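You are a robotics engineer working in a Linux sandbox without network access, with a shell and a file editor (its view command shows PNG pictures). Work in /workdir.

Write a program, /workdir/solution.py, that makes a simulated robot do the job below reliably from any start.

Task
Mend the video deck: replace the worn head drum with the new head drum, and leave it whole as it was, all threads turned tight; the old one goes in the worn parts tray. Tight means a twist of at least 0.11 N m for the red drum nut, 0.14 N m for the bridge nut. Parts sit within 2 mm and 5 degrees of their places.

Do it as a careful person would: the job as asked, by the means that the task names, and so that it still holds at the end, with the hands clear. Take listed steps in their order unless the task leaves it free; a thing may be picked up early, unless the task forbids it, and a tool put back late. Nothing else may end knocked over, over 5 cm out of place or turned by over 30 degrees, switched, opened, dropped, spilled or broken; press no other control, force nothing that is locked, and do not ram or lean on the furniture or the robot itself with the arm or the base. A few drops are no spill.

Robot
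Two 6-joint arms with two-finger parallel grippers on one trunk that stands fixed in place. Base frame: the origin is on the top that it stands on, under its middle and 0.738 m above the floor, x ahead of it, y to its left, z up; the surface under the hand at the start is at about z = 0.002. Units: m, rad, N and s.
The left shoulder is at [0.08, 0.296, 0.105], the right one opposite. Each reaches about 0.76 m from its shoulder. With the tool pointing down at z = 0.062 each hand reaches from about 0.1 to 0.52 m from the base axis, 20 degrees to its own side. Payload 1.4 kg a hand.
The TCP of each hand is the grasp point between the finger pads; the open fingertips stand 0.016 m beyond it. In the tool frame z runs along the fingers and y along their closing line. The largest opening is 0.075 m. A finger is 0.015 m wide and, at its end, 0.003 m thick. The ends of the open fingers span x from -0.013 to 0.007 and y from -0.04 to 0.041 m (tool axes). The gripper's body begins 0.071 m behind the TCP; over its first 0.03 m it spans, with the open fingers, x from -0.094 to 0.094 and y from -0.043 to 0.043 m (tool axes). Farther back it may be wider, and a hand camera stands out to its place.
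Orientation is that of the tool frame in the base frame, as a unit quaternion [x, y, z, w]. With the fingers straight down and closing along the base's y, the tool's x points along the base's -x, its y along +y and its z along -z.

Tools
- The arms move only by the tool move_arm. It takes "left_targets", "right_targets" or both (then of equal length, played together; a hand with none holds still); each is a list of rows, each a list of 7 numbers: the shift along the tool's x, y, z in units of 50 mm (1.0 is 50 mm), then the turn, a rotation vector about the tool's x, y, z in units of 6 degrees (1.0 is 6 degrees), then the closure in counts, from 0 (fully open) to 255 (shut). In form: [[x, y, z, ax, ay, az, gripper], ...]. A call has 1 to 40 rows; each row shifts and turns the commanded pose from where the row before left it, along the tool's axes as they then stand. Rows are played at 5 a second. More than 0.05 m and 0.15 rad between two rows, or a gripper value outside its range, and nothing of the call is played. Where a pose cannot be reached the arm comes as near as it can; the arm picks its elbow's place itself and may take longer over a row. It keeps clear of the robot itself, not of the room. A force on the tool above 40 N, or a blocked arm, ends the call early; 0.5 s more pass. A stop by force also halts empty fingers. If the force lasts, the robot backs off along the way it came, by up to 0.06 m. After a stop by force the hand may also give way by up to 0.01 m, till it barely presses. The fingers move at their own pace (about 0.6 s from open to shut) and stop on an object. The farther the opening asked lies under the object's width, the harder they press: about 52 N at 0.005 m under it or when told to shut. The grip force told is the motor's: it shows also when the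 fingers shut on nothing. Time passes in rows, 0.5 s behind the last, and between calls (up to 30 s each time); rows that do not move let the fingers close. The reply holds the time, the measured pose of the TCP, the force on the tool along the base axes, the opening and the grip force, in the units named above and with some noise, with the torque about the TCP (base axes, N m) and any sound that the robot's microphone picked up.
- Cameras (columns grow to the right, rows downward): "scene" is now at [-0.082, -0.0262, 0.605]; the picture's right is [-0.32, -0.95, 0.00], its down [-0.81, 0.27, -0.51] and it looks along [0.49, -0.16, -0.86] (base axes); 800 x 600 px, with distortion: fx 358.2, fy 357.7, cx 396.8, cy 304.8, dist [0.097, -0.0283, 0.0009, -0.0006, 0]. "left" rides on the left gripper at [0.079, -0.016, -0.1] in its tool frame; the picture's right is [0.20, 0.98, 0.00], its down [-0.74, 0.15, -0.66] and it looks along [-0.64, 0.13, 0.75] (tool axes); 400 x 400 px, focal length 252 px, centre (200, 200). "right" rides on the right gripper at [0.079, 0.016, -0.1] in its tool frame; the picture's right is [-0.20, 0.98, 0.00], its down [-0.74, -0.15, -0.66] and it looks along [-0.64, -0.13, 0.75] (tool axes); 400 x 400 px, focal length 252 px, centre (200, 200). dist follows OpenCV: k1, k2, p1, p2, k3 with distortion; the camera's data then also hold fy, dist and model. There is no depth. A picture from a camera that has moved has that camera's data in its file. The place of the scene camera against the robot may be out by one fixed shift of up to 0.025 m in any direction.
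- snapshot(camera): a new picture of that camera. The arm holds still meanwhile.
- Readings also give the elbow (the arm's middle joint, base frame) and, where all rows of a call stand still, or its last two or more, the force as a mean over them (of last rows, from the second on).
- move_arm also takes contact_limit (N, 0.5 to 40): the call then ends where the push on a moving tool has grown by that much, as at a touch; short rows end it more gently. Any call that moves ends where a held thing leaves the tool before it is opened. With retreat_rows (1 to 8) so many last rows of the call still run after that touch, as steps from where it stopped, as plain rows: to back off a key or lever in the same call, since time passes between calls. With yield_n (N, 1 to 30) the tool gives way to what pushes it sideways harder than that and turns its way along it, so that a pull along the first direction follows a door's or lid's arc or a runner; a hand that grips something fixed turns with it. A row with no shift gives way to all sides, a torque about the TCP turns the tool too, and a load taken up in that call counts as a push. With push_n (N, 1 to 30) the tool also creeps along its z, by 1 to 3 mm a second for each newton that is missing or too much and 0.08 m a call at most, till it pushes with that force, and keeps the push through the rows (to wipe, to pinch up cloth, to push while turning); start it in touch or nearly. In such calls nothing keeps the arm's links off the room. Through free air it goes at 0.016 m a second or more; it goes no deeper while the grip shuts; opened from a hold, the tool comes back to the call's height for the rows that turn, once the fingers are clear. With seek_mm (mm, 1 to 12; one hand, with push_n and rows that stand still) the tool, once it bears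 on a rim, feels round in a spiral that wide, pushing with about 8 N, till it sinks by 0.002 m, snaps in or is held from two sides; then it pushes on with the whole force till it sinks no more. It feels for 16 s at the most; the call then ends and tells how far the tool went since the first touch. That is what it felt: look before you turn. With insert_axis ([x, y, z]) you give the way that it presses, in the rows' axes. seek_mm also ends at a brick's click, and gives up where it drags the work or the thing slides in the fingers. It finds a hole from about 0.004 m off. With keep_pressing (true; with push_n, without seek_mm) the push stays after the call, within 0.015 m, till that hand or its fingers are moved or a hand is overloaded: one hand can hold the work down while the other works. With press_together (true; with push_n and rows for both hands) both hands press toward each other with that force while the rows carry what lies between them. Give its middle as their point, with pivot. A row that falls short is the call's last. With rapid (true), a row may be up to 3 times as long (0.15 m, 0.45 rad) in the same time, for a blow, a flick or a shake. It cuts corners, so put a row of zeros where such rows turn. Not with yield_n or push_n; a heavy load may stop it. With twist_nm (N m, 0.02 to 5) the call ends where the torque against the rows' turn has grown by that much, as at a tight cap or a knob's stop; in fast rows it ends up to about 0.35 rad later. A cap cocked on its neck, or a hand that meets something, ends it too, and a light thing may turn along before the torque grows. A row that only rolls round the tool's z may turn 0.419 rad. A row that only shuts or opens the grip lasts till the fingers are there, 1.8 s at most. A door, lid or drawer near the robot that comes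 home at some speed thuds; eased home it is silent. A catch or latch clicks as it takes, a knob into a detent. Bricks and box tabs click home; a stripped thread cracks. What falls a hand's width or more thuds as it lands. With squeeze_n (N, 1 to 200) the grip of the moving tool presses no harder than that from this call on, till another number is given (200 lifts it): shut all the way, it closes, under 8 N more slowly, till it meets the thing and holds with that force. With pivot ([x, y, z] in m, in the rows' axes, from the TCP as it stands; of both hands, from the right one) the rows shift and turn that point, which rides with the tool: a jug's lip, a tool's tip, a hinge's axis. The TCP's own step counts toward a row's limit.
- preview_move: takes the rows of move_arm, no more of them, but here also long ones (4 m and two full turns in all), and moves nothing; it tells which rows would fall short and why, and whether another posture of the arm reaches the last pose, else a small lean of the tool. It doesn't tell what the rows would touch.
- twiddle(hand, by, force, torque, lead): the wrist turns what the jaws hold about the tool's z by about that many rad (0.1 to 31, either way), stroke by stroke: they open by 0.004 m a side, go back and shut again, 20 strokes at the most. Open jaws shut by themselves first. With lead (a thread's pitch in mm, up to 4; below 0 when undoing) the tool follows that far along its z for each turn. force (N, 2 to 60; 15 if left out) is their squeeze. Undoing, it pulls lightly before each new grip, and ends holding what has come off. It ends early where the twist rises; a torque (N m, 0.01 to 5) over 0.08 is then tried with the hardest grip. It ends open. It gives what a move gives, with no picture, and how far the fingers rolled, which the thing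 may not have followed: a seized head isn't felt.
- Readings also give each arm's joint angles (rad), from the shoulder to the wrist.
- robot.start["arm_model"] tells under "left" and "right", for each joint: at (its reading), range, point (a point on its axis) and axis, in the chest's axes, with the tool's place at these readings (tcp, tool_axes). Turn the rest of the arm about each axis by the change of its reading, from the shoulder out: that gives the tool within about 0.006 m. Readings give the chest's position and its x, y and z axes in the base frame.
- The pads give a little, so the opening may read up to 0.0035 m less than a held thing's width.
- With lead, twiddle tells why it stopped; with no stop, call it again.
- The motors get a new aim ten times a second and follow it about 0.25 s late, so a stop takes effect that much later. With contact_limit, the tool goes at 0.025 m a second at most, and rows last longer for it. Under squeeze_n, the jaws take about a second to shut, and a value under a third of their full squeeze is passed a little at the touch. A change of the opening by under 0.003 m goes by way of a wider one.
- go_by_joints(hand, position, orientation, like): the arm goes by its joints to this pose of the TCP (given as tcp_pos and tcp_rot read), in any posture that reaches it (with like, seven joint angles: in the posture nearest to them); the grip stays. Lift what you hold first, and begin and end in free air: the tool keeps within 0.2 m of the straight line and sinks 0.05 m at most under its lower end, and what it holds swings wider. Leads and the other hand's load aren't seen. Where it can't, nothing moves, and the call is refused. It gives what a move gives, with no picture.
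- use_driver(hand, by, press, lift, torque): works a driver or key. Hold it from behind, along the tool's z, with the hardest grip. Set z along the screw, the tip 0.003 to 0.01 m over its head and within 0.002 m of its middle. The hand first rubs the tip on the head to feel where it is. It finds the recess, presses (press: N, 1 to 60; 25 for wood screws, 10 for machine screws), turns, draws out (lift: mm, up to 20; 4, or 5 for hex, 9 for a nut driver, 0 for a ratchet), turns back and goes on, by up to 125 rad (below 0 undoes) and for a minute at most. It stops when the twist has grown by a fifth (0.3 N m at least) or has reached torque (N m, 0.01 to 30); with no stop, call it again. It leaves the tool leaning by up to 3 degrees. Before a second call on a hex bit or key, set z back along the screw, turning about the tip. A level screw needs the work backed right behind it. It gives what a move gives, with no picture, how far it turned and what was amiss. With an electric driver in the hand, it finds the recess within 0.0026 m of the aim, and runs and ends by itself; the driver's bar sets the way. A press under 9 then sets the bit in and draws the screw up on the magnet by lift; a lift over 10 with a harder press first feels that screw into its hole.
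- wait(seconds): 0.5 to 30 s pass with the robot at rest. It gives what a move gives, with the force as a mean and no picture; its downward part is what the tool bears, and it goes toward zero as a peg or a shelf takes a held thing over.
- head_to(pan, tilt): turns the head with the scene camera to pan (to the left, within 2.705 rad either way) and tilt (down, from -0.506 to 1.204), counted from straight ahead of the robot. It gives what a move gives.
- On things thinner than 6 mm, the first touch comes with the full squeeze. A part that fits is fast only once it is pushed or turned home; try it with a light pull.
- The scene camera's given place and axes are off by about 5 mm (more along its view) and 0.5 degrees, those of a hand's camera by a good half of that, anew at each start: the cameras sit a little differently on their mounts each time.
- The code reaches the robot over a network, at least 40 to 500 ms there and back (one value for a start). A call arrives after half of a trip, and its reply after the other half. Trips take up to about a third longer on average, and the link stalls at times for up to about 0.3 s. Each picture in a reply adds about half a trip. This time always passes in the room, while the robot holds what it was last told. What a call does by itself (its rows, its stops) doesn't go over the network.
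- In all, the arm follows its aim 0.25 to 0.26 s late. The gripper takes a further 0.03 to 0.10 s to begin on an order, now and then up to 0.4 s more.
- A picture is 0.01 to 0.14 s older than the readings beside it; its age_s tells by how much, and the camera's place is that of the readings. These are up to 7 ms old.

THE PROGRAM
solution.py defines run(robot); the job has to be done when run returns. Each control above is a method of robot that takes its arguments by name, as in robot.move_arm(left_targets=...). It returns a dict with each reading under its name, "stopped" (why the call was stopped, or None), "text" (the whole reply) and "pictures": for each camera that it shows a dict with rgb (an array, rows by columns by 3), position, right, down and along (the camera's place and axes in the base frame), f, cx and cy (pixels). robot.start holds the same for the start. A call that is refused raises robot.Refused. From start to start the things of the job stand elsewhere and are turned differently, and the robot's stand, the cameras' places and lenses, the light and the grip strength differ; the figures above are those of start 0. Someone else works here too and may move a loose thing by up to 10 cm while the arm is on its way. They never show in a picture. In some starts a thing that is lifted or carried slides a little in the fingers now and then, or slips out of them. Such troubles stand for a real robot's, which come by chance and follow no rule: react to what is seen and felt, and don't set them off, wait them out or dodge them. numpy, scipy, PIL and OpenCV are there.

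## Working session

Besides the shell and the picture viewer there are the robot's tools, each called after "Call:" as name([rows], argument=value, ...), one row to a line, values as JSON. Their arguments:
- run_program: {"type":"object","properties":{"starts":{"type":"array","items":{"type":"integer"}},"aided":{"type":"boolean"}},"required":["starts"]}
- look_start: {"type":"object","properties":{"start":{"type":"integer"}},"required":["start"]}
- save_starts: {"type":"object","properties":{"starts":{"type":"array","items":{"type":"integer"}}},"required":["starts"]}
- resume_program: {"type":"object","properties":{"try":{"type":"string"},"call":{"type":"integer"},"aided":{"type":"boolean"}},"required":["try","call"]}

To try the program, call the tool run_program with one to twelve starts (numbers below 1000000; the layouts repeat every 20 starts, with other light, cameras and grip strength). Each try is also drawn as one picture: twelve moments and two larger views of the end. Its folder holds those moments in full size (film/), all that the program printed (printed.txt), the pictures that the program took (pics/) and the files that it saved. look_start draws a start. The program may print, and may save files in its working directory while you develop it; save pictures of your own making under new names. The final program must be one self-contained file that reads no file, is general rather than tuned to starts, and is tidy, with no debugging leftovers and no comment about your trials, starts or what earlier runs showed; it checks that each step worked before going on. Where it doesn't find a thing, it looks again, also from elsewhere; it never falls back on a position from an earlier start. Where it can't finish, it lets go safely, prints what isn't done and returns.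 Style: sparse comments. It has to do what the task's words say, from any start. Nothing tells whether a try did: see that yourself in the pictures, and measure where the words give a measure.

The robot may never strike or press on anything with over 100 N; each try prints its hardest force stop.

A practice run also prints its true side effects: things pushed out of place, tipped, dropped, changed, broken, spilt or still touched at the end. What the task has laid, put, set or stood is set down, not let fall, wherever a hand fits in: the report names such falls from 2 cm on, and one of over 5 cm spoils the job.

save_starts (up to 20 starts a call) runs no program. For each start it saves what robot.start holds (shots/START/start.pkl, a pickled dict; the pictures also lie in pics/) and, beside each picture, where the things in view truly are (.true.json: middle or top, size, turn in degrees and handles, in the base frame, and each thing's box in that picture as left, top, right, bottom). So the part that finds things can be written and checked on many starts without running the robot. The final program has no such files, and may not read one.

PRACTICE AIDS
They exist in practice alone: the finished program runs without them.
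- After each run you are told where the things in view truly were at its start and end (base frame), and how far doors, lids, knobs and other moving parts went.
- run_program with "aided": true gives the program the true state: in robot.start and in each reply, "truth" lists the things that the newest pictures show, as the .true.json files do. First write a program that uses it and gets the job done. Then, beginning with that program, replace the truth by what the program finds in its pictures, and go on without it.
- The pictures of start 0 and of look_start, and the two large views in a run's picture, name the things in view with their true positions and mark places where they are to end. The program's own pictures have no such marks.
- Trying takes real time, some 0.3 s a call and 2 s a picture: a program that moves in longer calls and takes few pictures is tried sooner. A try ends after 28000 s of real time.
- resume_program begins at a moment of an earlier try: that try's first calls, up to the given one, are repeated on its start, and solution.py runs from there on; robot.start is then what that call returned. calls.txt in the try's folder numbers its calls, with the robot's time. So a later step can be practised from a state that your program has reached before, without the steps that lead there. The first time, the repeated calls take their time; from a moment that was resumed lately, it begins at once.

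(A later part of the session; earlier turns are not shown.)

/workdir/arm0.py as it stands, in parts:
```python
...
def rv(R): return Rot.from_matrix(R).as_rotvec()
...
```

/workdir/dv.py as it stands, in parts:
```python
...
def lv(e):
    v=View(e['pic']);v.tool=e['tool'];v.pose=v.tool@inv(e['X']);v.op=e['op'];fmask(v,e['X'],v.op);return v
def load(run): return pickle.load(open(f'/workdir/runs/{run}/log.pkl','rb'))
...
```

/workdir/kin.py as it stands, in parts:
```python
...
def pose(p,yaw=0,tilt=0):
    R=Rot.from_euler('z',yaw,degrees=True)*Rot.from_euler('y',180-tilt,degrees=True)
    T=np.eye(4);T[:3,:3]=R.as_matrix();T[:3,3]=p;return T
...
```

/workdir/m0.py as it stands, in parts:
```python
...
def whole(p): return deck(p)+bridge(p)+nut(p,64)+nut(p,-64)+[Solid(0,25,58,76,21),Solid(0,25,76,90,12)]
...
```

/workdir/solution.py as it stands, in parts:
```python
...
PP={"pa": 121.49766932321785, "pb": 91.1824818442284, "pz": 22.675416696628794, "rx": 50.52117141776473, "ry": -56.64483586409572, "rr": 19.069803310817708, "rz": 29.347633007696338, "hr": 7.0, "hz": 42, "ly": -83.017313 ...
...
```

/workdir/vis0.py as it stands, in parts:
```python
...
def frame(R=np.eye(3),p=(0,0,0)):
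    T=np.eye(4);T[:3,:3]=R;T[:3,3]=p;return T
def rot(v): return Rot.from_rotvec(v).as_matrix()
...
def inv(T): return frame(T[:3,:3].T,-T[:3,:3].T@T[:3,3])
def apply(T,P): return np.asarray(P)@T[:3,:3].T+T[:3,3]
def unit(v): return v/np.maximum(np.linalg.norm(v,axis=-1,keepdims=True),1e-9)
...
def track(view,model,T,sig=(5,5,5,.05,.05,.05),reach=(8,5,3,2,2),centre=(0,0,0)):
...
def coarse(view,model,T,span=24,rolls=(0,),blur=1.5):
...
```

```bash
cd /workdir; cat m0.py; cat p0.json; echo; cat arm0.py; cat mk.sh; cat dv.py; cat kin.py; cat e5.py; cat ba1.py
```

```text
from vis0 import *
DEF=dict(pa=120,pb=90,pz=24,rx=50,ry=-56,rr=18,rz=27,hr=7.,hz=42,ly=-82,la=48,lb=5.5,lz=24.3,ax=40,ay=-22,cx=-88,cy=-8,dx=92,dy=-22,br=4,bz=27,ox=103,oy=-8,orr=7,oz=43,sx=43.5,sy=3,sa=25,sb=3,syaw=82,sz=24.3,qx=-75,qy=72,qa=26,qb=12,qz=25.5,scx=105,scy=75,scr=2.5,scz=25,
 ba=77,bb=15,bz0=91,bz1=103,ta=30,tb=4,tz=103.2,nr=11,nh=2.5,nz0=103,nz1=117)
def deck(p):
    S=Solid;g=lambda *k:[p[i] for i in k]
    M=[S(0,0,p['pz']-1,p['pz'],p['pa'],p['pb'],WARM,use='t',n=(30,22)),S(0,p['ly'],p['lz'],p['lz'],p['la'],p['lb'],YELLOW,n=(24,2)),
       S(p['ox'],p['oy'],24,p['oz'],p['orr'],None,DARK,n=(20,0)),S(p['qx'],p['qy'],24,p['qz'],p['qa'],p['qb'],WARM,n=(12,6)),
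       S(0,25,24,58,33),S(-100,12,24,40,6,6),S(95,68,24,44,14,12)]
    for k in(-1,1):
        M+=[S(k*p['rx'],p['ry'],24,p['rz'],p['rr'],None,DARK,n=(36,0)),S(k*p['rx'],p['ry'],27,44,8),
            S(k*p['sx'],p['sy'],p['sz'],p['sz'],p['sa'],p['sb'],DARK,yaw=k*p['syaw'],n=(12,2)),S(k*64,25,24,91,7.5)]
        M+=[S(k*p['scx'],j*p['scy'],24,p['scz'],p['scr'],None,LIGHT,n=(8,0)) for j in(-1,1)]
    for x,y in((p['ax'],p['ay']),(-p['ax'],p['ay']),g('cx','cy'),g('dx','dy')):
        M+=[S(x,y,24,p['bz'],p['br'],None,YELLOW,n=(12,0)),S(x,y,27,45,2.5)]
    return M
def bridge(p):
    return [Solid(0,25,p['bz0'],p['bz1'],p['ba'],p['bb'],GREEN,n=(30,7)),Solid(0,25,p['tz'],p['tz'],p['ta'],p['tb'],ORANGE,n=(15,2))]
def nut(p,x):
    return [Solid(x,25,p['nz0'],p['nz1'],p['nr'],None,WARM,n=(32,0)),Solid(x,25,p['nz1'],p['nz1'],p['nh'],None,DARK,n=(12,0))]
def whole(p): return deck(p)+bridge(p)+nut(p,64)+nut(p,-64)+[Solid(0,25,58,76,21),Solid(0,25,76,90,12)]
def darkmask(v):
    g=cv2.GaussianBlur(v.img,(0,0),1);d=((g.max(2)<100)&(g.max(2)-g.min(2)<25)).astype(np.uint8);d[:150]=0;d[330:]=1
    d=cv2.morphologyEx(d,cv2.MORPH_OPEN,np.ones((3,3)));n,l=cv2.connectedComponents(d)
    v.free=1-cv2.dilate((l==l[-1,200]).astype(np.uint8),np.ones((7,7)))
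{"pa": 121.49766932321785, "pb": 91.1824818442284, "pz": 22.675416696628794, "rx": 50.52117141776473, "ry": -56.64483586409572, "rr": 19.069803310817708, "rz": 29.347633007696338, "hr": 7.0, "hz": 42, "ly": -83.01731316135479, "la": 48.17096659391976, "lb": 5.6754411256649355, "lz": 22.746093657888824, "ax": 40.61681556901945, "ay": -21.954102300694675, "cx": -88.94460760618401, "cy": -8.124604172221414, "dx": 93.70260487642149, "dy": -22.092023431975228, "br": 4.422232864406234, "bz": 28.304279759098776, "ox": 103.21415280789252, "oy": -7.98045599196606, "orr": 7.957434212387243, "oz": 43.91525133128568, "sx": 43.562195451457846, "sy": 2.9611252436451823, "sa": 25.19208974410469, "sb": 3.497488987554246, "syaw": 82.01306070946634, "sz": 24.30607241815186, "qx": -74.74645302196618, "qy": 72.58244543881894, "qa": 26.335996907181325, "qb": 11.506744193040984, "qz": 25.765717342026367, "scx": 105.54701082318343, "scy": 74.98894113605019, "scr": 2.026017708823794, "scz": 26.323659810669458, "ba": 77.20364247110885, "bb": 15.086556628285548, "bz0": 93.68332018419089, "bz1": 102.59661742230443, "ta": 30.183822700150163, "tb": 4.176779280009778, "tz": 102.9750138502369, "nr": 10.912539796176397, "nh": 2.6319630258542124, "nz0": 106.75476435697898, "nz1": 117}
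import pickle,time,json,os
np.set_printoptions(precision=2,suppress=True,linewidth=170)
FV={'Lto': (4.2, -3.2, 15.1), 'Lti': (2.5, -1.1, 16.2), 'Lik': (-8.8, -0.7, 14.2), 'Lib': (-43.8, -2.7, -25.2), 'Lok': (4.2, -8.2, -11.9), 'Lo2': (4.8, -23.3, -49.0), 'Rti': (3.2, -0.7, 14.7), 'Rto': (3.2, 2.0, 16.1), 'Rok': (3.4, 6.9, -12.0), 'Ro2': (3.6, 22.4, -49.7), 'Rik': (-9.1, -1.3, 11.4), 'Rib': (-44.1, 0.7, -24.9)}
def fv(k,op): return np.array(FV[k])+[.9,.7+op/2*(1 if k[0]=='R' else -1),.6]
def fingers(op):
    M=[];g=lambda k:fv(k,op)
    for s,y in(('L',-1),('R',1)):
        M+=[Strand(g(s+'to'),g(s+'ok'),(0,y,0),16),Strand(g(s+'ok'),g(s+'o2'),(0,y,0),16),Strand(g(s+'ti'),g(s+'to'),(0,0,1),2),Strand(g(s+'ti'),g(s+'ik'),(0,-y,0),6),Strand(g(s+'ik'),g(s+'ib'),(0,-y,0),24)]
    return M
def fmask(v,X,op):
    m=np.zeros_like(v.free)
    for s in 'LR':
        P=[fv(s+k,op) for k in('o2','ok','to','ti','ik','ib')];uv=v.px(apply(X,P))
        uv=np.vstack([uv,uv[-1]+(uv[-1]-uv[-2])*2,uv[0]+(uv[0]-uv[1])*2]);cv2.fillPoly(m,[np.rint(uv).astype(np.int32)],1)
    m[305:]=1;v.free=1-cv2.dilate(m,cv2.getStructuringElement(cv2.MORPH_ELLIPSE,(7,7)))
def down(yaw,lean): return rz(yaw)@rot([0,np.radians(180-lean),0])
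def holding(R,G,p): return frame(R,np.asarray(p,float)-R@np.asarray(G,float))
def read(r): return frame(Rot.from_quat(r['right_tcp_rot']).as_matrix(),np.array(r['right_tcp_pos'])*1000)
def rv(R): return Rot.from_matrix(R).as_rotvec()
def azim(p): return np.degrees(np.arctan2(p[1]+300,p[0]-60))
def shift(T,d): return frame(T[:3,:3],T[:3,3]+d)
def about(T,p,v): R=rot(v);return frame(R,p-R@p)@T
class Arm:
    def __init__(s,robot,state=None):
        s.robot=robot;s.r=robot.start;s.log=[];s.calls=0
        if state:
            st=pickle.load(open(state,'rb'));s.__dict__.update(st)
            if 'right_tcp_pos' not in s.r: s.r=st['r0']
        else:
            s.cmd=read(s.r);s.grip=0;s.given=inv(View(s.r['pictures']['right']).pose)@s.cmd;s.X=s.given.copy()
    def keep(s,name):
        s.r0=s.r;print('KEEP',name,'call',s.calls)
        pickle.dump({k:v for k,v in s.__dict__.items() if k not in('robot','r','log','v')},open(name+'.pkl','wb'))
    def call(s,name,**k):
        s.calls+=1;r=getattr(s.robot,name)(**k)
        if 'right_tcp_pos' in r: s.r=r
        for l in r['text'].split('\n'):
            if not l.startswith(('left_','right_','time_s','chest','head','right joints allow','taken')): print('   >>',l)
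        return r
    @property
    def at(s): return read(s.r)
    def play(s,Ts,**k):
        for i in range(0,len(Ts),40):
            rows=[];T=s.cmd
            for N in Ts[i:i+40]:
                D=inv(T)@N;T=N;rows.append([float(v) for v in(*(D[:3,3]/50),*(np.degrees(rv(D[:3,:3]))/6),s.grip)])
            s.call('move_arm',right_targets=rows,**k);s.cmd=T
            if s.r['stopped'] or 'out of reach' in s.r['text']:
                s.cmd=s.at;break
        return s.r
    def line(s,T,step=20,ang=0.1,**k):
        A=s.cmd;v=rv(T[:3,:3]@A[:3,:3].T);d=T[:3,3]-A[:3,3]
        n=int(max(1,np.ceil(np.linalg.norm(d)/step),np.ceil(np.linalg.norm(v)/ang)))
        return s.play([frame(rot(v*i/n)@A[:3,:3],A[:3,3]+d*i/n) for i in range(1,n+1)],**k)
    def settle(s,T,tol=.5,n=5,gain=.8,verbose=False):
        for i in range(n):
            e=T[:3,3]-s.at[:3,3]
            if verbose: print('  settle',e)
            if np.linalg.norm(e)<tol: break
            s.line(frame(T[:3,:3],s.cmd[:3,3]+gain*e))
    def jaws(s,w,**k):
        s.grip=float(np.clip((75-w)/75*255,0,255));return s.play([s.cmd],**k)
    def snap(s,tag=''):
        r=s.call('snapshot',camera='right');v=View(r['pictures']['right'])
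        v.tool=v.pose@s.given;v.pose=v.tool@inv(s.X);v.op=s.r['right_opening']*1000;fmask(v,s.X,v.op)
        s.log.append(dict(tag=tag,pic=r['pictures']['right'],tool=v.tool,X=s.X,op=v.op,cmd=s.cmd,r=s.r));return v
    def calibrate(s):
        v=s.snap('cal');v.free[:]=1
        s.X,q=track(v,fingers(v.op),s.given,sig=(3,3,3,.007,.007,.007),reach=(12,8,5,3,2,2),centre=inv(s.given)[:3,3]);print('cal',q['share'],inv(s.X)[:3,3])
    def save(s): pickle.dump(s.log,open('log.pkl','wb'))
    def show(s,tag=''):
        r=s.r;T=s.at
        print(tag,r['time_s'],T[:3,3].round(1),'err',(T[:3,3]-s.cmd[:3,3]).round(1),np.degrees(rv(T[:3,:3]@s.cmd[:3,:3].T)).round(1),'F',r['right_ft_force'],'M',r['right_wrist_torque'],r['right_opening'],r['right_grasp_force'],r['stopped'])
    def see(s,model,T,tag='',reach=(10,6,4,2,2),**k):
        v=s.snap(tag);C,q=track(v,model,inv(v.pose)@T,reach=reach,**k);s.v=v;B=v.pose@C
        print('see',tag,q['n'],round(q['share'],2),B[:3,3],Rot.from_matrix(B[:3,:3]).as_euler('xyz',degrees=True));return B
#!/bin/bash
cd /workdir
( cat vis0.py; grep -v "^from vis0" m0.py; echo "PP=$(cat p0.json)"; cat arm0.py $1 ) > solution.py
python3 -c "import solution"
from solution import *
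def lv(e):
    v=View(e['pic']);v.tool=e['tool'];v.pose=v.tool@inv(e['X']);v.op=e['op'];fmask(v,e['X'],v.op);return v
def load(run): return pickle.load(open(f'/workdir/runs/{run}/log.pkl','rb'))
def grid(ims,n):
    ims=list(ims)+[0*ims[0]]*(-len(ims)%n);return np.vstack([np.hstack(ims[i:i+n]) for i in range(0,len(ims),n)])
import numpy as np,pickle
from scipy.spatial.transform import Rotation as Rot
d=pickle.load(open('/workdir/shots/0/start.pkl','rb'))
M=d['arm_model']['right']; CH=np.array(d['chest position'])
IDX=[0,1,3,4,5,6]
P=np.array(M['point'])[IDX]+CH; A=np.array(M['axis'])[IDX]; A/=np.linalg.norm(A,axis=1)[:,None]
Q0=np.array(M['at'])[IDX]; RNG=np.array(M['range'])[IDX]
T0=np.eye(4); T0[:3,:3]=Rot.from_matrix(np.array(M['tool_axes']).T).as_matrix(); T0[:3,3]=np.array(M['tcp'])+CH
def fk(q,jac=False):
    R=np.eye(3);t=np.zeros(3);ax=[];pt=[]
    for i in range(6):
        ax.append(R@A[i]);pt.append(R@P[i]+t)
        r=Rot.from_rotvec(A[i]*(q[i]-Q0[i])).as_matrix()
        t=t+R@(P[i]-r@P[i]);R=R@r
    T=np.eye(4);T[:3,:3]=R@T0[:3,:3];T[:3,3]=R@T0[:3,3]+t
    if not jac: return T
    J=np.array([np.r_[np.cross(a,T[:3,3]-p),a] for a,p in zip(ax,pt)]).T
    return T,J
def ik(T,q=None,m=0.0):
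    q=np.array(Q0 if q is None else q,float)
    for k in range(60):
        F,J=fk(q,True)
        e=np.r_[T[:3,3]-F[:3,3],Rot.from_matrix(T[:3,:3]@F[:3,:3].T).as_rotvec()]
        if np.abs(e).max()<1e-5: break
        dq=np.linalg.solve(J.T@J+1e-4*np.eye(6),J.T@e); dq*=min(1,0.4/np.abs(dq).max())
        q=q+dq; q[2]=max(q[2],0.1)
    return q,np.abs(e).max()
def pose(p,yaw=0,tilt=0):
    R=Rot.from_euler('z',yaw,degrees=True)*Rot.from_euler('y',180-tilt,degrees=True)
    T=np.eye(4);T[:3,:3]=R.as_matrix();T[:3,3]=p;return T
if __name__=='__main__':
    np.set_printoptions(precision=2,suppress=True,linewidth=150)
    for tilt in (0,10,20,30,45):
      for yaw in (0,45,90):
        out=[]
        for z in (0.02,0.08,0.125,0.15,0.2):
            ok=[]
            for r in np.arange(0.1,0.7,0.01):
                q,e=ik(pose([0.06+r,-0.3,z],yaw,tilt))
                if e<1e-3 and (q>RNG[:,0]).all() and (q<RNG[:,1]).all(): ok.append(r)
            out.append('z%.3f:%s'%(z,'%.2f-%.2f'%(ok[0],ok[-1]) if ok else '---------'))
        print(tilt,yaw,*out)
def run(robot):
    import sys
    sys.stdout=open('out.txt','w')
    a=Arm(robot)
    try:
        t=[t for t in robot.start['truth'] if t['name']=='video deck'][0];C=np.array(t['centre'])*[1000,1000,0];az=azim(C)
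        a.log.append(dict(tag='truth',D=frame(rz(t['yaw']),C),start=robot.start))
        p=a.cmd[:3,3]
        a.line(frame(down(0,15),[p[0],p[1],170]));a.line(frame(down(0,5),[230,-330,150]),step=35)
        a.line(frame(down(-20,-10),[220,-370,60]),step=35)
        a.calibrate();a.jaws(45);a.snap('cal');a.jaws(22);a.snap('cal');a.line(frame(down(0,5),[230,-330,155]),step=35)
        r=np.hypot(C[0]-60,C[1]+300)
        for (dx,dy,z,yaw,lean) in [(-40,0,160,0,5),(20,0,155,0,10),(50,20,160,0,18),(20,0,155,0,10),(0,40,150,-35,10),(0,60,150,-70,10),(0,40,150,-35,10),(0,-30,150,35,10),(0,-40,150,70,10),(0,-30,150,35,10),(-60,0,220,0,20),(-100,0,150,0,0),(-170,0,100,0,0),(-160,-30,60,20,10),(-170,0,150,0,0),(-40,0,160,0,5),(-20,0,150,0,30)]:
            p=C+rz(az)@[dx,dy,z]
            a.line(frame(down(az+yaw,lean),p),step=35,ang=.14);a.show('v');a.snap('v')
    finally: a.save();sys.stdout.flush()
from m0 import *
import pickle,json
np.set_printoptions(precision=2,suppress=True,linewidth=150)
def refine(items,p,keys,rounds=3,reach=(3,2,2)):
    for rd in range(rounds):
        H=np.eye(len(keys))*.05;b=np.zeros(len(keys))
        for it in items:
            v,mk,T=it[:3];T,q=track(v,mk(p),T,reach=reach,sig=it[3] if len(it)>3 else (5,5,5,.05,.05,.05));it[2]=T
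            eye=inv(T)[:3,3];f=lambda P,T=T:(v.px(apply(T,P))*q['nrm']).sum(1)
            u0=f(q['P']);Jp=np.stack([(f(edges(mk({**p,k:p[k]+.01}),eye,True)[q['ok']])-u0)/.01 for k in keys],1)
            Jc=np.stack([(f(q['P'],T@frame(rot(d[3:]),d[:3]))-u0)/d.sum() for d in np.diag([.01]*3+[1e-4]*3)],1)
            r=(q['goal']*q['nrm']).sum(1)-u0;w=q['w'][:,None]
            C=np.linalg.inv((Jc*w).T@Jc+np.diag(1/np.array(it[3] if len(it)>3 else (5,5,5,.05,.05,.05))**2));B=(Jp*w).T@Jc
            H+=(Jp*w).T@Jp-B@C@B.T;b+=(Jp*w).T@r-B@C@((Jc*w).T@r)
        p={**p,**{k:p[k]+d for k,d in zip(keys,np.linalg.solve(H,b))}}
    return p
if __name__=='__main__':
    L=pickle.load(open('runs/004_start0/log.pkl','rb'));D=frame(rz(-50.6),[355,-176,0]);p=dict(DEF);items=[]
    for t,c,r in L[:16]:
        v=View(r['pictures']['right']);darkmask(v);T,q=track(v,whole(p),inv(v.pose)@D,reach=(12,8,5,3,2));items.append([v,whole,T])
    keys=[k for k in p if k not in('hr','hz','nz1')]
    p=refine(items,p,keys,4,(4,3,2));p=refine(items,p,keys,3)
    print({k:round(float(x),2) for k,x in p.items()});json.dump(p,open('p0.json','w'))
    for v,mk,T in items:
        T,q=track(v,whole(p),T,reach=(2,2));B=v.pose@T
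        print(q['n'],round(q['share'],2),np.sqrt((q['w']*q['r']**2).sum()/q['w'].sum()).round(2),apply(B,[0,25,100]),Rot.from_matrix(B[:3,:3]).as_euler('xyz',degrees=True))
    cv2.imwrite('v/a.png',np.vstack([draw(items[i][0],whole(p),items[i][2])[:840] for i in(0,8)]))
```

View /workdir/start0/pics/000_scene.png

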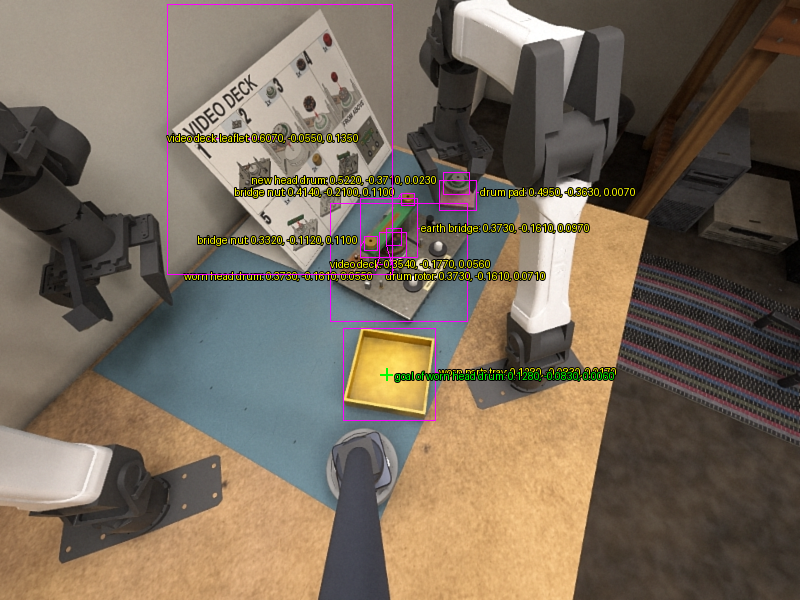

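```bash
cd /workdir; ls runs; cat runs/009_start21/out.txt | cut -c1-220; python3 -c "
import pickle
L=pickle.load(open('runs/009_start21/log.pkl','rb'))
s=L[0]['start']
print(s.keys())
print(s['arm_model']['right'])
for t in s['truth']: print(t)
print(L[5]['r']['text'])
"; nproc
```

```text
002_start1
003_start0
004_start0
005_start0
006_start0
007_start0
008_start14
008_start21
008_start3
008_start30
008_start7
008_start8
009_start14
009_start21
009_start23
009_start8
cal 0.984375 [ 76.47  15.36 -95.51]
v 11.4 [ 367.3 -257.3  160.3] err [-0.1 -1.6  0.3] [ 0.  -0.4  0.1] F [-6.7, -0.5, -4.2] M [0.02, -0.04, 0.01] 0.022 0.1 None
v 12.8 [ 424.7 -246.8  155.9] err [-2.1  0.3  0.9] [-0.  -0.1  0.2] F [3.0, -0.1, 2.0] M [0.06, 0.04, 0.09] 0.022 0.0 None
v 14.2 [ 452.4 -223.1  158.1] err [-1.2 -0.  -1.9] [0.  0.3 0.3] F [7.9, 1.1, 3.8] M [-0.03, 0.09, 0.03] 0.022 0.0 None
v 15.5 [ 426.2 -246.1  156.3] err [-0.6  1.   1.3] [-0.  -0.1 -0. ] F [-3.8, -0.3, -1.6] M [-0.05, -0.08, -0.02] 0.022 0.0 None
v 17.3 [ 403.2 -209.8  149.2] err [ 1.9  0.6 -0.8] [0.3 0.2 0.4] F [4.8, 1.5, 3.0] M [0.04, -0.01, 0.04] 0.022 0.1 None
v 19.2 [ 397.7 -190.5  151.3] err [-0.7  0.1  1.3] [0.4 0.1 0.3] F [-2.1, -0.5, -1.4] M [0.01, -0.04, 0.05] 0.022 0.0 None
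v 21.0 [ 400.9 -209.4  149.2] err [-0.4  1.  -0.8] [-0.3  0.3 -0. ] F [-1.6, 0.1, -0.8] M [-0.06, -0.01, -0.04] 0.022 0.1 None
v 23.7 [ 412.7 -279.2  151.5] err [1.4 0.5 1.5] [-0.6 -0.5 -0. ] F [-0.3, 1.5, -0.9] M [-0.01, -0.03, -0.02] 0.022 0.1 None
v 25.5 [ 412.  -289.2  151.1] err [-0.7  0.4  1.1] [-0.4 -0.  -0.4] F [3.2, 0.2, 1.4] M [-0.05, 0.07, -0.07] 0.022 0.0 None
v 27.3 [ 410.1 -279.8  151.3] err [-1.2 -0.1  1.3] [0.  0.2 0.2] F [-5.6, 0.2, -2.5] M [0.06, 0.01, 0.07] 0.022 0.2 None
v 29.2 [ 348.  -257.8  219.1] err [ 0.4  0.8 -0.9] [0.  0.3 0.1] F [3.0, -1.0, 3.1] M [-0.01, 0.05, 0.07] 0.022 0.1 None
v 30.7 [ 308.2 -263.9  151.9] err [0.2 0.4 1.9] [ 0.  -0.7 -0.1] F [-3.9, -0.1, -2.5] M [-0.07, 0.0, -0.02] 0.022 0.0 None
v 32.1 [ 239.6 -273.6   98.7] err [ 0.9  0.6 -1.3] [-0.1  0.2 -0.1] F [3.3, -0.1, 2.2] M [-0.05, 0.04, -0.01] 0.022 0.0 None
v 33.6 [ 252.5 -303.2   60. ] err [-0.4 -0.7  0. ] [-0.5  0.2  0. ] F [3.8, 0.9, 1.6] M [-0.07, 0.09, -0.06] 0.022 0.0 None
v 35.0 [ 236.5 -274.7  149.7] err [-2.2 -0.5 -0.3] [ 0.  -0.1  0.1] F [-3.0, -1.8, -3.3] M [0.05, -0.05, 0.06] 0.022 0.1 None
v 36.6 [ 366.6 -256.   159.8] err [-0.8 -0.3 -0.2] [ 0.  -0.4  0.2] F [-5.1, -1.0, -2.9] M [0.01, -0.04, 0.01] 0.022 0.1 None
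v 38.3 [ 386.3 -253.4  149.2] err [-0.9 -0.5 -0.8] [-0.1  0.4 -0. ] F [3.5, 1.0, 2.3] M [-0.03, 0.09, -0.05] 0.022 0.2 None
dict_keys(['stopped', 'text', 'time_s', 'left_tcp_pos', 'left_tcp_rot', 'left_ft_force', 'left_wrist_torque', 'left_opening', 'left_grasp_force', 'left_joint angles', 'left_elbow', 'right_tcp_pos', 'right_tcp_rot', 'right_ft_force', 'right_wrist_torque', 'right_opening', 'right_grasp_force', 'right_joint angles', 'right_elbow', 'chest position', 'chest axes', 'head pan, tilt', 'truth', 'pictures', 'arm_model'])
{'at': [0.00646, 0.45361, 0.0, 1.28596, 1.42401, 1.56573, 0.00593], 'range': [[-2.58309, 3.01942], [-1.53589, 2.05949], [0.0, 0.0], [0.03491, 3.05433], [-1.53589, 1.53589], [0.03491, 3.10669], [-2.05949, 2.05949]], 'point': [[0.06, -0.3, -0.0409], [0.08, -0.2998, 0.0], [0.08, -0.2998, 0.0], [0.1957, -0.2991, 0.2373], [0.4473, -0.2974, 0.2553], [0.4851, -0.2972, 0.1805], [0.4449, -0.2973, 0.1461]], 'axis': [[0.0, 0.0, 1.0], [-0.0065, 1.0, 0.0], [0.0, 0.0, 0.0], [-0.0065, 1.0, 0.0], [-0.0065, 1.0, 0.0], [-0.9997, -0.0065, 0.0219], [-0.0219, 0.005, -0.9997]], 'slides': [False, False, False, False, False, False, False], 'tcp': [0.398, -0.2967, 0.0161], 'tool_axes': [[-0.9998, -0.0006, 0.0219], [-0.0005, 1.0, 0.005], [-0.0219, 0.005, -0.9997]]}
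{'name': 'video deck', 'centre': [0.407, -0.25, 0.056], 'size': [0.24, 0.18, 0.108], 'yaw': -60.0, 'tilt': 0, 'foot_top_z': [0.002, 0.111]}
{'name': 'new head drum', 'centre': [0.542, -0.39, 0.022], 'size': [0.062, 0.062, 0.022], 'yaw': -114.0, 'tilt': 17, 'foot_top_z': [-0.002, 0.045]}
{'name': 'drum rotor', 'centre': [0.429, -0.237, 0.071], 'size': [0.042, 0.042, 0.01], 'yaw': -60.0, 'tilt': 0, 'foot_top_z': [0.066, 0.076]}
{'name': 'earth bridge', 'centre': [0.429, -0.237, 0.097], 'size': [0.154, 0.03, 0.012], 'yaw': -60.0, 'tilt': 0, 'foot_top_z': [0.091, 0.103]}
{'name': 'red drum nut', 'centre': [0.429, -0.237, 0.083], 'size': [0.024, 0.024, 0.014], 'yaw': -60.0, 'tilt': 0, 'foot_top_z': [0.076, 0.09]}
{'name': 'bridge nut', 'centre': [0.397, -0.182, 0.11], 'size': [0.022, 0.022, 0.014], 'yaw': -60.0, 'tilt': 0, 'foot_top_z': [0.103, 0.117]}
{'name': 'bridge nut', 'centre': [0.461, -0.293, 0.11], 'size': [0.022, 0.022, 0.014], 'yaw': -60.0, 'tilt': 0, 'foot_top_z': [0.103, 0.117]}
{'name': 'worn head drum', 'centre': [0.429, -0.237, 0.055], 'size': [0.062, 0.062, 0.022], 'yaw': -60.0, 'tilt': 0, 'foot_top_z': [0.044, 0.066]}
{'name': 'worn parts tray', 'top': [0.266, -0.004, 0.006], 'size': [0.12, 0.12], 'yaw': -64.0}
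{'name': 'drum pad', 'centre': [0.588, -0.391, 0.007], 'size': [0.078, 0.078, 0.01], 'yaw': -74.0, 'tilt': 0, 'foot_top_z': [0.002, 0.012]}
{'name': 'worn parts tray', 'centre': [0.266, -0.004, 0.017], 'size': [0.13, 0.13, 0.03], 'yaw': -64.0, 'tilt': 0, 'foot_top_z': [0.002, 0.032]}
{'name': 'video deck leaflet', 'centre': [0.557, 0.052, 0.135], 'size': [0.42, 0.193, 0.265], 'yaw': -49.0, 'tilt': 0, 'foot_top_z': [0.002, 0.267]}
time_s: 12.8
left_tcp_pos: [0.298, 0.2435, 0.1276]
left_tcp_rot: [0.0, 1.0, -0.001, -0.005]
left_ft_force: [-1.0, -0.6, 0.3]
left_wrist_torque: [-0.03, 0.0, 0.04]
left_opening: 0.0749
left_grasp_force: 0.0
left_joint angles: [0.195, 0.066, 0.0, 1.749, 1.337, 1.567, 0.195]
left_elbow: [0.0969, 0.2931, 0.3679]
right_tcp_pos: [0.4247, -0.2468, 0.1559]
right_tcp_rot: [-0.073, 0.993, 0.006, 0.088]
right_ft_force: [3.0, -0.1, 2.0]
right_wrist_torque: [0.06, 0.04, 0.09]
right_opening: 0.022
right_grasp_force: 0.0
right_joint angles: [0.145, 0.401, 0.0, 1.201, 1.363, 1.573, -0.002]
right_elbow: [0.1819, -0.2821, 0.3478]
right joints allow a turn about the tool's z of: [2.094, -2.094]
chest position: [-0.0, -0.0001, 0.105]
chest axes: [[1.0, 0.0, 0.0], [0.0, 1.0, 0.0], [0.0, 0.0, 1.0]]
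head pan, tilt: [-0.459, 0.949]
2
```

```bash
cd /workdir; cat > k1.py <<'E'
from dv import *
import kin,pickle
out={}
for st in (21,14,8,23):
    L=load(f'009_start{st}');D=L[0]['D'];res=[]
    for e in L[1:]:
        if e['tag']!='v': continue
        v=lv(e);M=whole(PP)
        C0=inv(v.pose)@D
        C,sc=coarse(v,M,C0,span=40,rolls=(-6,-3,0,3,6))
        C,q=track(v,M,C,sig=(20,20,20,.1,.1,.1),reach=(10,6,4,3,2,2),centre=(0,0,50))
        B=v.pose@C
        print(st,q['n'],round(q['share'],2),round(sc,2),B[:3,3]-D[:3,3],np.degrees(rv(B[:3,:3]@D[:3,:3].T)),np.sqrt(np.diag(q['cov']))[:3],np.degrees(np.sqrt(np.diag(q['cov']))[3:]))
        res.append(dict(C=C,q=q,e=e))
    out[st]=(D,res,L[0]['start'])
pickle.dump(out,open('k1.pkl','wb'))
e=L[5];print({k:v for k,v in e['pic'].items() if k!='rgb'})
E
python3 k1.py
```

```text
21 454 0.85 0.47 [15.44  9.29  3.5 ] [ 1.47 -4.46  2.46] [0.08 0.15 0.25] [0.22 0.1  0.09]
21 399 0.92 0.52 [16.03  7.03  1.22] [ 1.35 -4.62  2.46] [0.07 0.1  0.17] [0.12 0.09 0.08]
21 309 0.91 0.5 [16.91  6.59  1.86] [ 1.29 -4.54  2.5 ] [0.09 0.12 0.2 ] [0.09 0.1  0.08]
21 402 0.93 0.53 [16.03  5.51  0.84] [ 1.44 -4.51  2.23] [0.07 0.1  0.17] [0.11 0.08 0.07]
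21 453 0.79 0.51 [13.92  7.68  2.18] [ 1.22 -4.33  2.34] [0.13 0.08 0.24] [0.09 0.08 0.07]
21 402 0.75 0.45 [11.87  8.21  1.39] [ 1.19 -3.79  2.41] [0.17 0.11 0.3 ] [0.09 0.1  0.08]
21 455 0.79 0.49 [14.21  6.95  1.96] [ 1.36 -4.29  2.2 ] [0.13 0.08 0.24] [0.09 0.08 0.07]
21 422 0.92 0.51 [15.89  6.96  2.57] [ 1.65 -4.43  2.37] [0.08 0.11 0.17] [0.17 0.11 0.08]
21 443 0.83 0.44 [14.6   9.28  2.56] [ 1.84 -3.95  2.35] [0.09 0.13 0.28] [0.23 0.1  0.08]
21 433 0.93 0.47 [15.77  7.92  2.59] [ 1.61 -4.5   2.55] [0.08 0.11 0.17] [0.17 0.11 0.08]
21 468 0.84 0.5 [21.2   9.41  9.91] [ 1.02 -4.76  2.52] [0.11 0.21 0.31] [0.24 0.12 0.11]
21 393 0.8 0.55 [13.87 11.09  5.71] [ 1.75 -4.41  2.24] [0.11 0.25 0.29] [0.28 0.13 0.13]
21 137 0.82 0.17 [10.6  11.06 11.85] [ 2.07 -3.74  2.15] [0.23 0.64 0.48] [0.3  0.32 0.17]
21 212 0.13 0.11 [  4.64 -40.53 -14.53] [-5.13  2.3  -8.01] [1.22 2.71 1.63] [0.61 0.48 0.62]
21 185 0.82 0.25 [12.79 13.47 10.9 ] [ 2.24 -3.48  2.44] [0.25 0.5  0.51] [0.33 0.39 0.19]
21 453 0.82 0.48 [14.81  9.24  3.25] [ 1.53 -4.42  2.42] [0.08 0.15 0.26] [0.22 0.1  0.09]
21 393 0.84 0.53 [16.02  5.21 11.33] [ 0.75 -4.88  2.56] [0.09 0.15 0.14] [0.17 0.08 0.11]
14 493 0.89 0.7 [8.91 3.75 0.55] [ 1.17 -2.39 -2.88] [0.1  0.09 0.21] [0.12 0.09 0.07]
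14 350 0.9 0.67 [ 8.11  6.99 -0.43] [ 1.39 -2.37 -2.78] [0.12 0.11 0.3 ] [0.1  0.11 0.09]
14 270 0.94 0.78 [ 7.36  8.79 -0.42] [ 1.61 -2.34 -2.69] [0.22 0.12 0.33] [0.09 0.15 0.1 ]
14 346 0.89 0.69 [ 8.16  5.24 -0.51] [ 1.37 -2.37 -3.01] [0.13 0.11 0.31] [0.1  0.12 0.1 ]
14 440 0.81 0.7 [ 7.36  2.77 -0.17] [ 0.92 -2.61 -2.73] [0.13 0.08 0.21] [0.07 0.08 0.07]
14 303 0.78 0.6 [ 4.89 -0.79 -0.55] [ 0.29 -2.56 -2.71] [0.12 0.25 0.35] [0.09 0.09 0.11]
14 444 0.8 0.65 [ 7.77  1.52 -0.4 ] [ 0.99 -2.64 -2.92] [0.13 0.08 0.22] [0.07 0.08 0.07]
14 387 0.93 0.52 [6.98 5.87 1.25] [ 1.53 -1.96 -2.86] [0.08 0.12 0.19] [0.19 0.1  0.08]
14 481 0.92 0.55 [3.92 5.89 0.95] [ 1.42 -1.3  -2.96] [0.08 0.11 0.18] [0.18 0.1  0.08]
14 394 0.91 0.51 [7.18 6.16 0.73] [ 1.53 -1.94 -2.86] [0.08 0.12 0.19] [0.2  0.1  0.08]
14 477 0.86 0.75 [12.05  6.71  3.63] [ 1.66 -2.5  -2.68] [0.19 0.17 0.33] [0.14 0.11 0.1 ]
14 405 0.82 0.61 [8.48 0.06 0.83] [ 0.92 -2.25 -3.12] [0.2  0.18 0.29] [0.16 0.12 0.13]
14 101 0.84 0.15 [ 7.36 -4.64  5.15] [ 1.08 -1.32 -3.37] [0.69 0.75 0.75] [0.42 0.35 0.33]
14 82 0.78 0.1 [ 7.81 -3.22  7.05] [ 1.59 -1.26 -2.72] [0.59 0.89 0.61] [0.3  0.27 0.24]
14 150 0.77 0.22 [ 9.78 -2.58  3.04] [ 1.27 -1.96 -2.82] [0.57 0.62 0.72] [0.43 0.32 0.32]
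14 495 0.92 0.7 [8.6  3.24 0.55] [ 1.23 -2.38 -2.97] [0.1  0.1  0.22] [0.12 0.09 0.07]
14 364 0.87 0.64 [9.92 5.62 5.25] [ 1.92 -2.55 -2.63] [0.17 0.16 0.22] [0.14 0.09 0.12]
8 463 0.89 0.54 [ 8.26 -5.07 -0.82] [-2.39 -2.    0.23] [0.09 0.15 0.23] [0.22 0.11 0.09]
8 377 0.95 0.58 [ 8.69 -4.15 -0.91] [-2.16 -2.06  0.02] [0.07 0.11 0.17] [0.13 0.09 0.08]
8 269 0.94 0.68 [ 8.78 -3.07  0.98] [-1.95 -2.2  -0.38] [0.09 0.14 0.19] [0.12 0.1  0.08]
8 364 0.96 0.58 [ 8.6  -5.38 -0.83] [-2.1  -2.05 -0.21] [0.08 0.12 0.17] [0.14 0.1  0.09]
8 464 0.81 0.54 [ 9.24 -6.22  0.65] [-2.42 -2.21  0.01] [0.12 0.09 0.24] [0.13 0.08 0.07]
8 484 0.79 0.57 [ 8.05 -8.32  1.07] [-2.74 -2.    0.38] [0.19 0.08 0.25] [0.09 0.09 0.07]
8 471 0.81 0.53 [ 9.88 -7.27  0.86] [-2.38 -2.26 -0.16] [0.12 0.09 0.25] [0.13 0.08 0.07]
8 432 0.92 0.63 [ 6.53 -4.19 -1.5 ] [-1.94 -1.67  0.06] [0.08 0.1  0.17] [0.15 0.1  0.08]
8 400 0.83 0.58 [ 3.66 -4.19 -2.2 ] [-2.07 -0.92  0.21] [0.12 0.13 0.31] [0.21 0.09 0.08]
8 438 0.91 0.64 [ 6.05 -2.89 -1.73] [-2.03 -1.61  0.21] [0.08 0.1  0.17] [0.16 0.1  0.08]
8 489 0.93 0.6 [11.87 -7.32  1.38] [-2.04 -2.2  -0.35] [0.1  0.19 0.25] [0.22 0.12 0.11]
8 393 0.85 0.5 [ 7.46 -5.28 -0.83] [-2.39 -1.52  0.3 ] [0.12 0.21 0.26] [0.3  0.15 0.12]
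8 99 0.9 0.13 [ 7.11 -4.35  2.04] [-2.21 -1.58  0.19] [0.31 0.67 0.49] [0.4  0.33 0.22]
8 83 0.86 0.12 [ 5.64 -2.66  1.76] [-2.26 -1.16  0.08] [0.39 0.63 0.4 ] [0.37 0.22 0.35]
8 161 0.87 0.2 [ 7.49 -5.18  0.63] [-2.26 -1.04  0.44] [0.33 0.67 0.5 ] [0.41 0.37 0.2 ]
8 467 0.87 0.53 [ 8.54 -5.24 -1.27] [-2.31 -2.04  0.14] [0.08 0.14 0.23] [0.22 0.11 0.09]
8 406 0.8 0.55 [ 9.43 -4.19  3.1 ] [-1.84 -2.3  -0.67] [0.1  0.16 0.13] [0.18 0.09 0.12]
23 503 0.83 0.64 [8.46 0.66 1.06] [-0.59 -2.31  1.16] [0.1  0.11 0.22] [0.13 0.09 0.07]
23 377 0.86 0.57 [ 8.68 -0.64  0.35] [-0.69 -2.46  0.82] [0.11 0.11 0.27] [0.11 0.1  0.09]
23 286 0.92 0.67 [9.1  0.66 0.97] [-0.63 -2.5   0.71] [0.21 0.12 0.32] [0.1  0.15 0.12]
23 369 0.87 0.56 [ 8.54 -1.17  0.3 ] [-0.59 -2.44  0.74] [0.11 0.12 0.28] [0.11 0.11 0.09]
23 465 0.8 0.67 [ 9.45 -1.26  1.43] [-0.9  -2.48  1.08] [0.14 0.08 0.23] [0.08 0.08 0.07]
23 325 0.69 0.46 [ 8.39 -3.16  1.77] [-0.89 -2.38  1.15] [0.14 0.23 0.34] [0.12 0.09 0.11]
23 467 0.8 0.66 [ 9.13 -2.27  1.44] [-0.76 -2.46  0.92] [0.14 0.09 0.23] [0.08 0.08 0.07]
23 403 0.89 0.58 [ 6.96 -0.02  0.99] [-0.44 -2.18  0.95] [0.08 0.13 0.18] [0.21 0.1  0.09]
23 498 0.84 0.76 [4.14 0.36 0.31] [-0.47 -1.68  1.07] [0.08 0.12 0.18] [0.2  0.11 0.08]
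23 405 0.88 0.59 [6.75 1.1  0.63] [-0.58 -2.2   1.18] [0.08 0.13 0.18] [0.21 0.1  0.09]
23 483 0.83 0.7 [12.02 -1.03  4.32] [-0.79 -2.51  0.65] [0.19 0.19 0.33] [0.15 0.11 0.11]
23 399 0.78 0.57 [8.49 0.48 1.51] [-0.81 -2.25  1.08] [0.21 0.2  0.29] [0.2  0.12 0.13]
23 109 0.83 0.18 [7.65 2.28 5.43] [-0.38 -1.82  1.37] [0.63 0.8  0.67] [0.38 0.34 0.33]
23 239 0.21 0.11 [-22.34 -39.33 -23.09] [-5.83  8.86 -5.52] [0.94 1.15 0.73] [0.59 0.5  0.46]
23 157 0.83 0.22 [9.16 2.16 3.41] [-0.17 -2.05  1.48] [0.48 0.59 0.62] [0.38 0.26 0.29]
23 503 0.84 0.65 [8.32 0.13 1.07] [-0.54 -2.27  1.  ] [0.1  0.11 0.21] [0.13 0.09 0.07]
23 386 0.82 0.59 [9.94 0.26 5.62] [-0.92 -2.57  0.34] [0.16 0.18 0.22] [0.17 0.08 0.13]
{'position': array([ 0.33, -0.25,  0.24]), 'right': array([0.08, 1.  , 0.03]), 'down': array([ 0.63, -0.07,  0.78]), 'along': array([ 0.78, -0.04, -0.63]), 'f': 251.5, 'cx': 200.0, 'cy': 200.0, 'age_s': 0.039}
```

```bash
cd /workdir; cat > k2.py <<'E'
from dv import *
from scipy.optimize import least_squares
out=pickle.load(open('k1.pkl','rb'))
IDX=[0,1,3,4,5,6]
class Kin:
    def __init__(s,start):
        M=start['arm_model']['right'];ch=np.array(start['chest position'])
        s.P=(np.array(M['point'])[IDX]+ch)*1000;s.A=unit(np.array(M['axis'])[IDX]);s.q0=np.array(M['at'])[IDX];s.lim=np.array(M['range'])[IDX]
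        s.T0=frame(Rot.from_matrix(np.array(M['tool_axes']).T).as_matrix(),(np.array(M['tcp'])+ch)*1000)
    def fk(s,q):
        T=np.eye(4);A=[];P=[]
        for a,p,R in zip(s.A,s.P,Rot.from_rotvec(s.A*(q-s.q0)[:,None]).as_matrix()):
            A.append(T[:3,:3]@a);P.append(apply(T,p));T=T@frame(R,p-R@p)
        return T@s.T0,np.array(A),np.array(P)
def grav(T,A,P):
    # masses at link middles
    pts=[(P[1]+P[2])/2,(P[2]+P[3])/2,P[4],apply(T,[0,0,-90])];m=[1.2,.9,.4,.8];first=[1,2,3,5]
    return np.array([sum(np.cross(p-P[j],[0,0,-9.8*mm])@A[j] for p,mm,f in zip(pts,m,first) if f>=j) for j in range(6)])/1000
if __name__=='__main__':
  for st,(D,res,start) in out.items():
    K=Kin(start);res=[r for r in res if r['q']['share']>.6]
    prev=None
    for r in res:
        e=r['e'];r['j']=np.array(e['r']['right_joint angles'])[IDX];F,A,P=K.fk(r['j']);r['A'],r['P']=A,P;r['g']=grav(F,A,P)
        r['d']=np.sign(r['j']-prev)*(np.abs(r['j']-prev)>.01) if prev is not None else np.zeros(6);prev=r['j']
        E=inv(F)@e['tool'];r['E']=np.r_[E[:3,3],np.degrees(rv(E[:3,:3]))]
        r['L']=np.linalg.cholesky(np.linalg.inv(r['q']['cov']+np.diag([.15**2]*3+[.001**2]*3)))
    print(st,'fk-vs-tool',np.mean([r['E'] for r in res],0),np.std([r['E'] for r in res],0))
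    def true(x,r):
        dq=x[:6]+x[6:12]*r['g']+x[12:18]*r['d'];T=np.eye(4)
        for a,p,d in zip(r['A'],r['P'],dq): R=rot(a*d);T=T@frame(R,p-R@p)
        return T@r['e']['tool']
    def resid(x,raw=False):
        o=[];DD=frame(rot(x[21:24]),D[:3,3]+x[18:21])@frame(D[:3,:3])
        for r in res:
            cam=true(x,r)@frame(rot(x[27:30]),x[24:27])@inv(r['e']['X'])
            c=frame(p=[0,0,50]);E=inv(r['C']@c)@inv(cam)@DD@c;e=np.r_[E[:3,3],rv(E[:3,:3])]
            o.append(np.r_[e[:3],np.degrees(e[3:])] if raw else r['L'].T@e)
        return np.array(o) if raw else np.r_[np.concatenate(o),x/sig]
    for name,so,sg,sb in(('off',.05,1e-6,1e-6),('off+g',.05,.01,1e-6),('off+g+b',.05,.01,.01)):
        sig=np.r_[[so]*6,[sg]*6,[sb]*6,1,1,.5,1e-4,1e-4,.005,[1.5]*3,[.01]*3]
        f=least_squares(resid,np.zeros(30),x_scale=sig);x=f.x
        print(name,'cost',round(f.cost),'rms',resid(x,True).std(0),'\n   dq',np.degrees(x[:6]),'g',np.degrees(x[6:12]),'b',np.degrees(x[12:18]),'\n   D',x[18:21],np.degrees(x[21:24]),'X',x[24:27],np.degrees(x[27:30]))
    print(res[1]['g'],res[-3]['g'])
E
python3 k2.py
```

```text
21 fk-vs-tool [-0.27 -0.13  0.   -0.07 -0.    0.03] [0.42 0.5  0.19 0.06 0.1  0.11]
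off cost 281 rms [0.57 0.45 0.71 0.2  0.3  0.1 ] 
   dq [-0.38  0.5   0.86  2.78  0.81  1.81] g [-0. -0.  0.  0.  0. -0.] b [-0. -0.  0. -0.  0. -0.] 
   D [-11.11  -1.51   1.15] [-0.   -0.   -0.04] X [ 0.48  0.98 -5.61] [0.2  0.54 0.12]
off+g cost 212 rms [0.6  0.49 0.55 0.32 0.34 0.11] 
   dq [-0.42  2.63 -3.88  3.68  0.77  1.76] g [ 0.   -0.16  0.59  0.    0.82  0.01] b [-0. -0.  0. -0.  0. -0.] 
   D [-5.99 -0.79 -0.21] [ 0.   -0.   -0.03] X [ 1.09  1.14 -1.11] [0.26 0.79 0.13]
off+g+b cost 151 rms [0.49 0.4  0.47 0.35 0.35 0.1 ] 
   dq [-0.4   2.89 -3.9   3.77  0.81  1.76] g [ 0.   -0.16  0.53 -0.08  0.79 -0.  ] b [-0.16 -0.05  0.04 -0.01 -0.13 -0.11] 
   D [-5.28 -0.73 -0.19] [ 0.   -0.   -0.01] X [ 1.19  1.12 -1.26] [0.23 0.74 0.13]
[ 0.    6.79  4.06  0.07 -0.    0.  ] [ 0.    2.57  3.87 -0.19 -0.    0.  ]
14 fk-vs-tool [-0.1  -0.02 -0.2  -0.09 -0.02 -0.02] [0.51 0.7  0.37 0.08 0.09 0.12]
off cost 246 rms [0.51 0.66 0.82 0.15 0.35 0.14] 
   dq [ 0.25  0.16  1.17  0.5   0.43 -2.01] g [ 0. -0.  0.  0.  0. -0.] b [-0. -0.  0. -0.  0. -0.] 
   D [-6.58 -0.23 -0.45] [-0.   -0.   -0.34] X [ 1.94  0.47 -5.77] [ 0.23  0.66 -0.37]
off+g cost 234 rms [0.54 0.61 0.81 0.16 0.35 0.14] 
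   dq [ 0.25  0.31  0.52  0.5   0.42 -1.89] g [-0.   -0.01  0.1   0.09  0.79 -0.01] b [-0. -0.  0. -0.  0. -0.] 
   D [-5.9  -0.13 -1.14] [-0.   -0.   -0.35] X [ 2.44  0.42 -4.59] [ 0.23  0.85 -0.5 ]
off+g+b cost 151 rms [0.49 0.48 0.63 0.18 0.38 0.14] 
   dq [ 0.25  0.42  0.6   0.53  0.43 -1.87] g [ 0.   -0.01  0.06 -0.12  0.3  -0.02] b [-0.11 -0.11 -0.02 -0.03 -0.03 -0.02] 
   D [-5.59 -0.1  -1.05] [-0.   -0.   -0.34] X [ 2.3   0.32 -5.01] [ 0.2   0.8  -0.52]
[ 0.    7.43  4.02  0.07 -0.    0.  ] [ 0.    3.19  3.88 -0.19  0.   -0.  ]
8 fk-vs-tool [-0.06 -0.23 -0.28 -0.01  0.    0.02] [0.48 0.55 0.44 0.1  0.11 0.06]
off cost 232 rms [0.57 0.43 0.73 0.32 0.15 0.11] 
   dq [-0.97  0.23  0.49  0.5  -2.55 -0.1 ] g [-0.  0.  0.  0.  0.  0.] b [-0. -0.  0. -0.  0. -0.] 
   D [-3.    0.23  0.38] [-0.   -0.   -0.36] X [ 1.84 -0.8  -5.02] [ 0.02  0.37 -0.13]
off+g cost 210 rms [0.58 0.5  0.66 0.27 0.13 0.12] 
   dq [-0.99  0.22 -0.97  0.65 -2.56 -0.1 ] g [-0.    0.    0.27  0.06  0.82  0.02] b [-0. -0.  0. -0.  0. -0.] 
   D [-2.56  0.36 -0.53] [-0.   -0.   -0.39] X [ 2.48 -0.75 -2.58] [ 0.03  0.62 -0.12]
off+g+b cost 141 rms [0.43 0.43 0.58 0.29 0.13 0.11] 
   dq [-1.01  0.52 -0.89  0.69 -2.59 -0.06] g [ 0.   -0.01  0.21 -0.1   0.28  0.03] b [-0.08 -0.07 -0.   -0.03  0.03 -0.01] 
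   D [-1.9   0.49 -0.56] [-0.  -0.  -0.4] X [ 2.31 -0.76 -3.02] [ 0.03  0.53 -0.16]
[ 0.    7.18  4.03  0.06  0.   -0.  ] [ 0.    2.95  3.88 -0.18  0.   -0.  ]
23 fk-vs-tool [-0.17  0.33 -0.15 -0.09  0.03  0.01] [0.44 0.47 0.25 0.07 0.06 0.07]
off cost 177 rms [0.56 0.62 0.67 0.1  0.22 0.16] 
   dq [-0.6   0.13  1.04  0.71 -1.14  0.39] g [ 0. -0.  0.  0.  0.  0.] b [-0. -0.  0. -0.  0. -0.] 
   D [-6.41 -0.82  0.04] [-0. -0. -0.] X [ 1.77 -0.91 -4.78] [0.23 0.36 0.09]
off+g cost 162 rms [0.58 0.63 0.64 0.13 0.24 0.16] 
   dq [-0.62  0.96 -0.84  1.02 -1.15  0.35] g [-0.   -0.06  0.23  0.02  0.61  0.03] b [-0. -0.  0. -0.  0. -0.] 
   D [-4.23 -0.54 -0.6 ] [ 0. -0.  0.] X [ 2.17 -0.83 -2.82] [0.25 0.51 0.12]
off+g+b cost 109 rms [0.53 0.5  0.54 0.14 0.25 0.16] 
   dq [-0.61  1.05 -0.71  1.09 -1.13  0.28] g [ 0.   -0.06  0.17 -0.07  0.16  0.  ] b [-0.09 -0.06  0.02 -0.01  0.01 -0.02] 
   D [-3.94 -0.52 -0.57] [ 0.   -0.    0.01] X [ 2.1  -0.83 -2.96] [0.21 0.46 0.19]
[ 0.    6.94  4.05  0.07 -0.    0.  ] [ 0.    2.74  3.87 -0.19 -0.   -0.  ]
```

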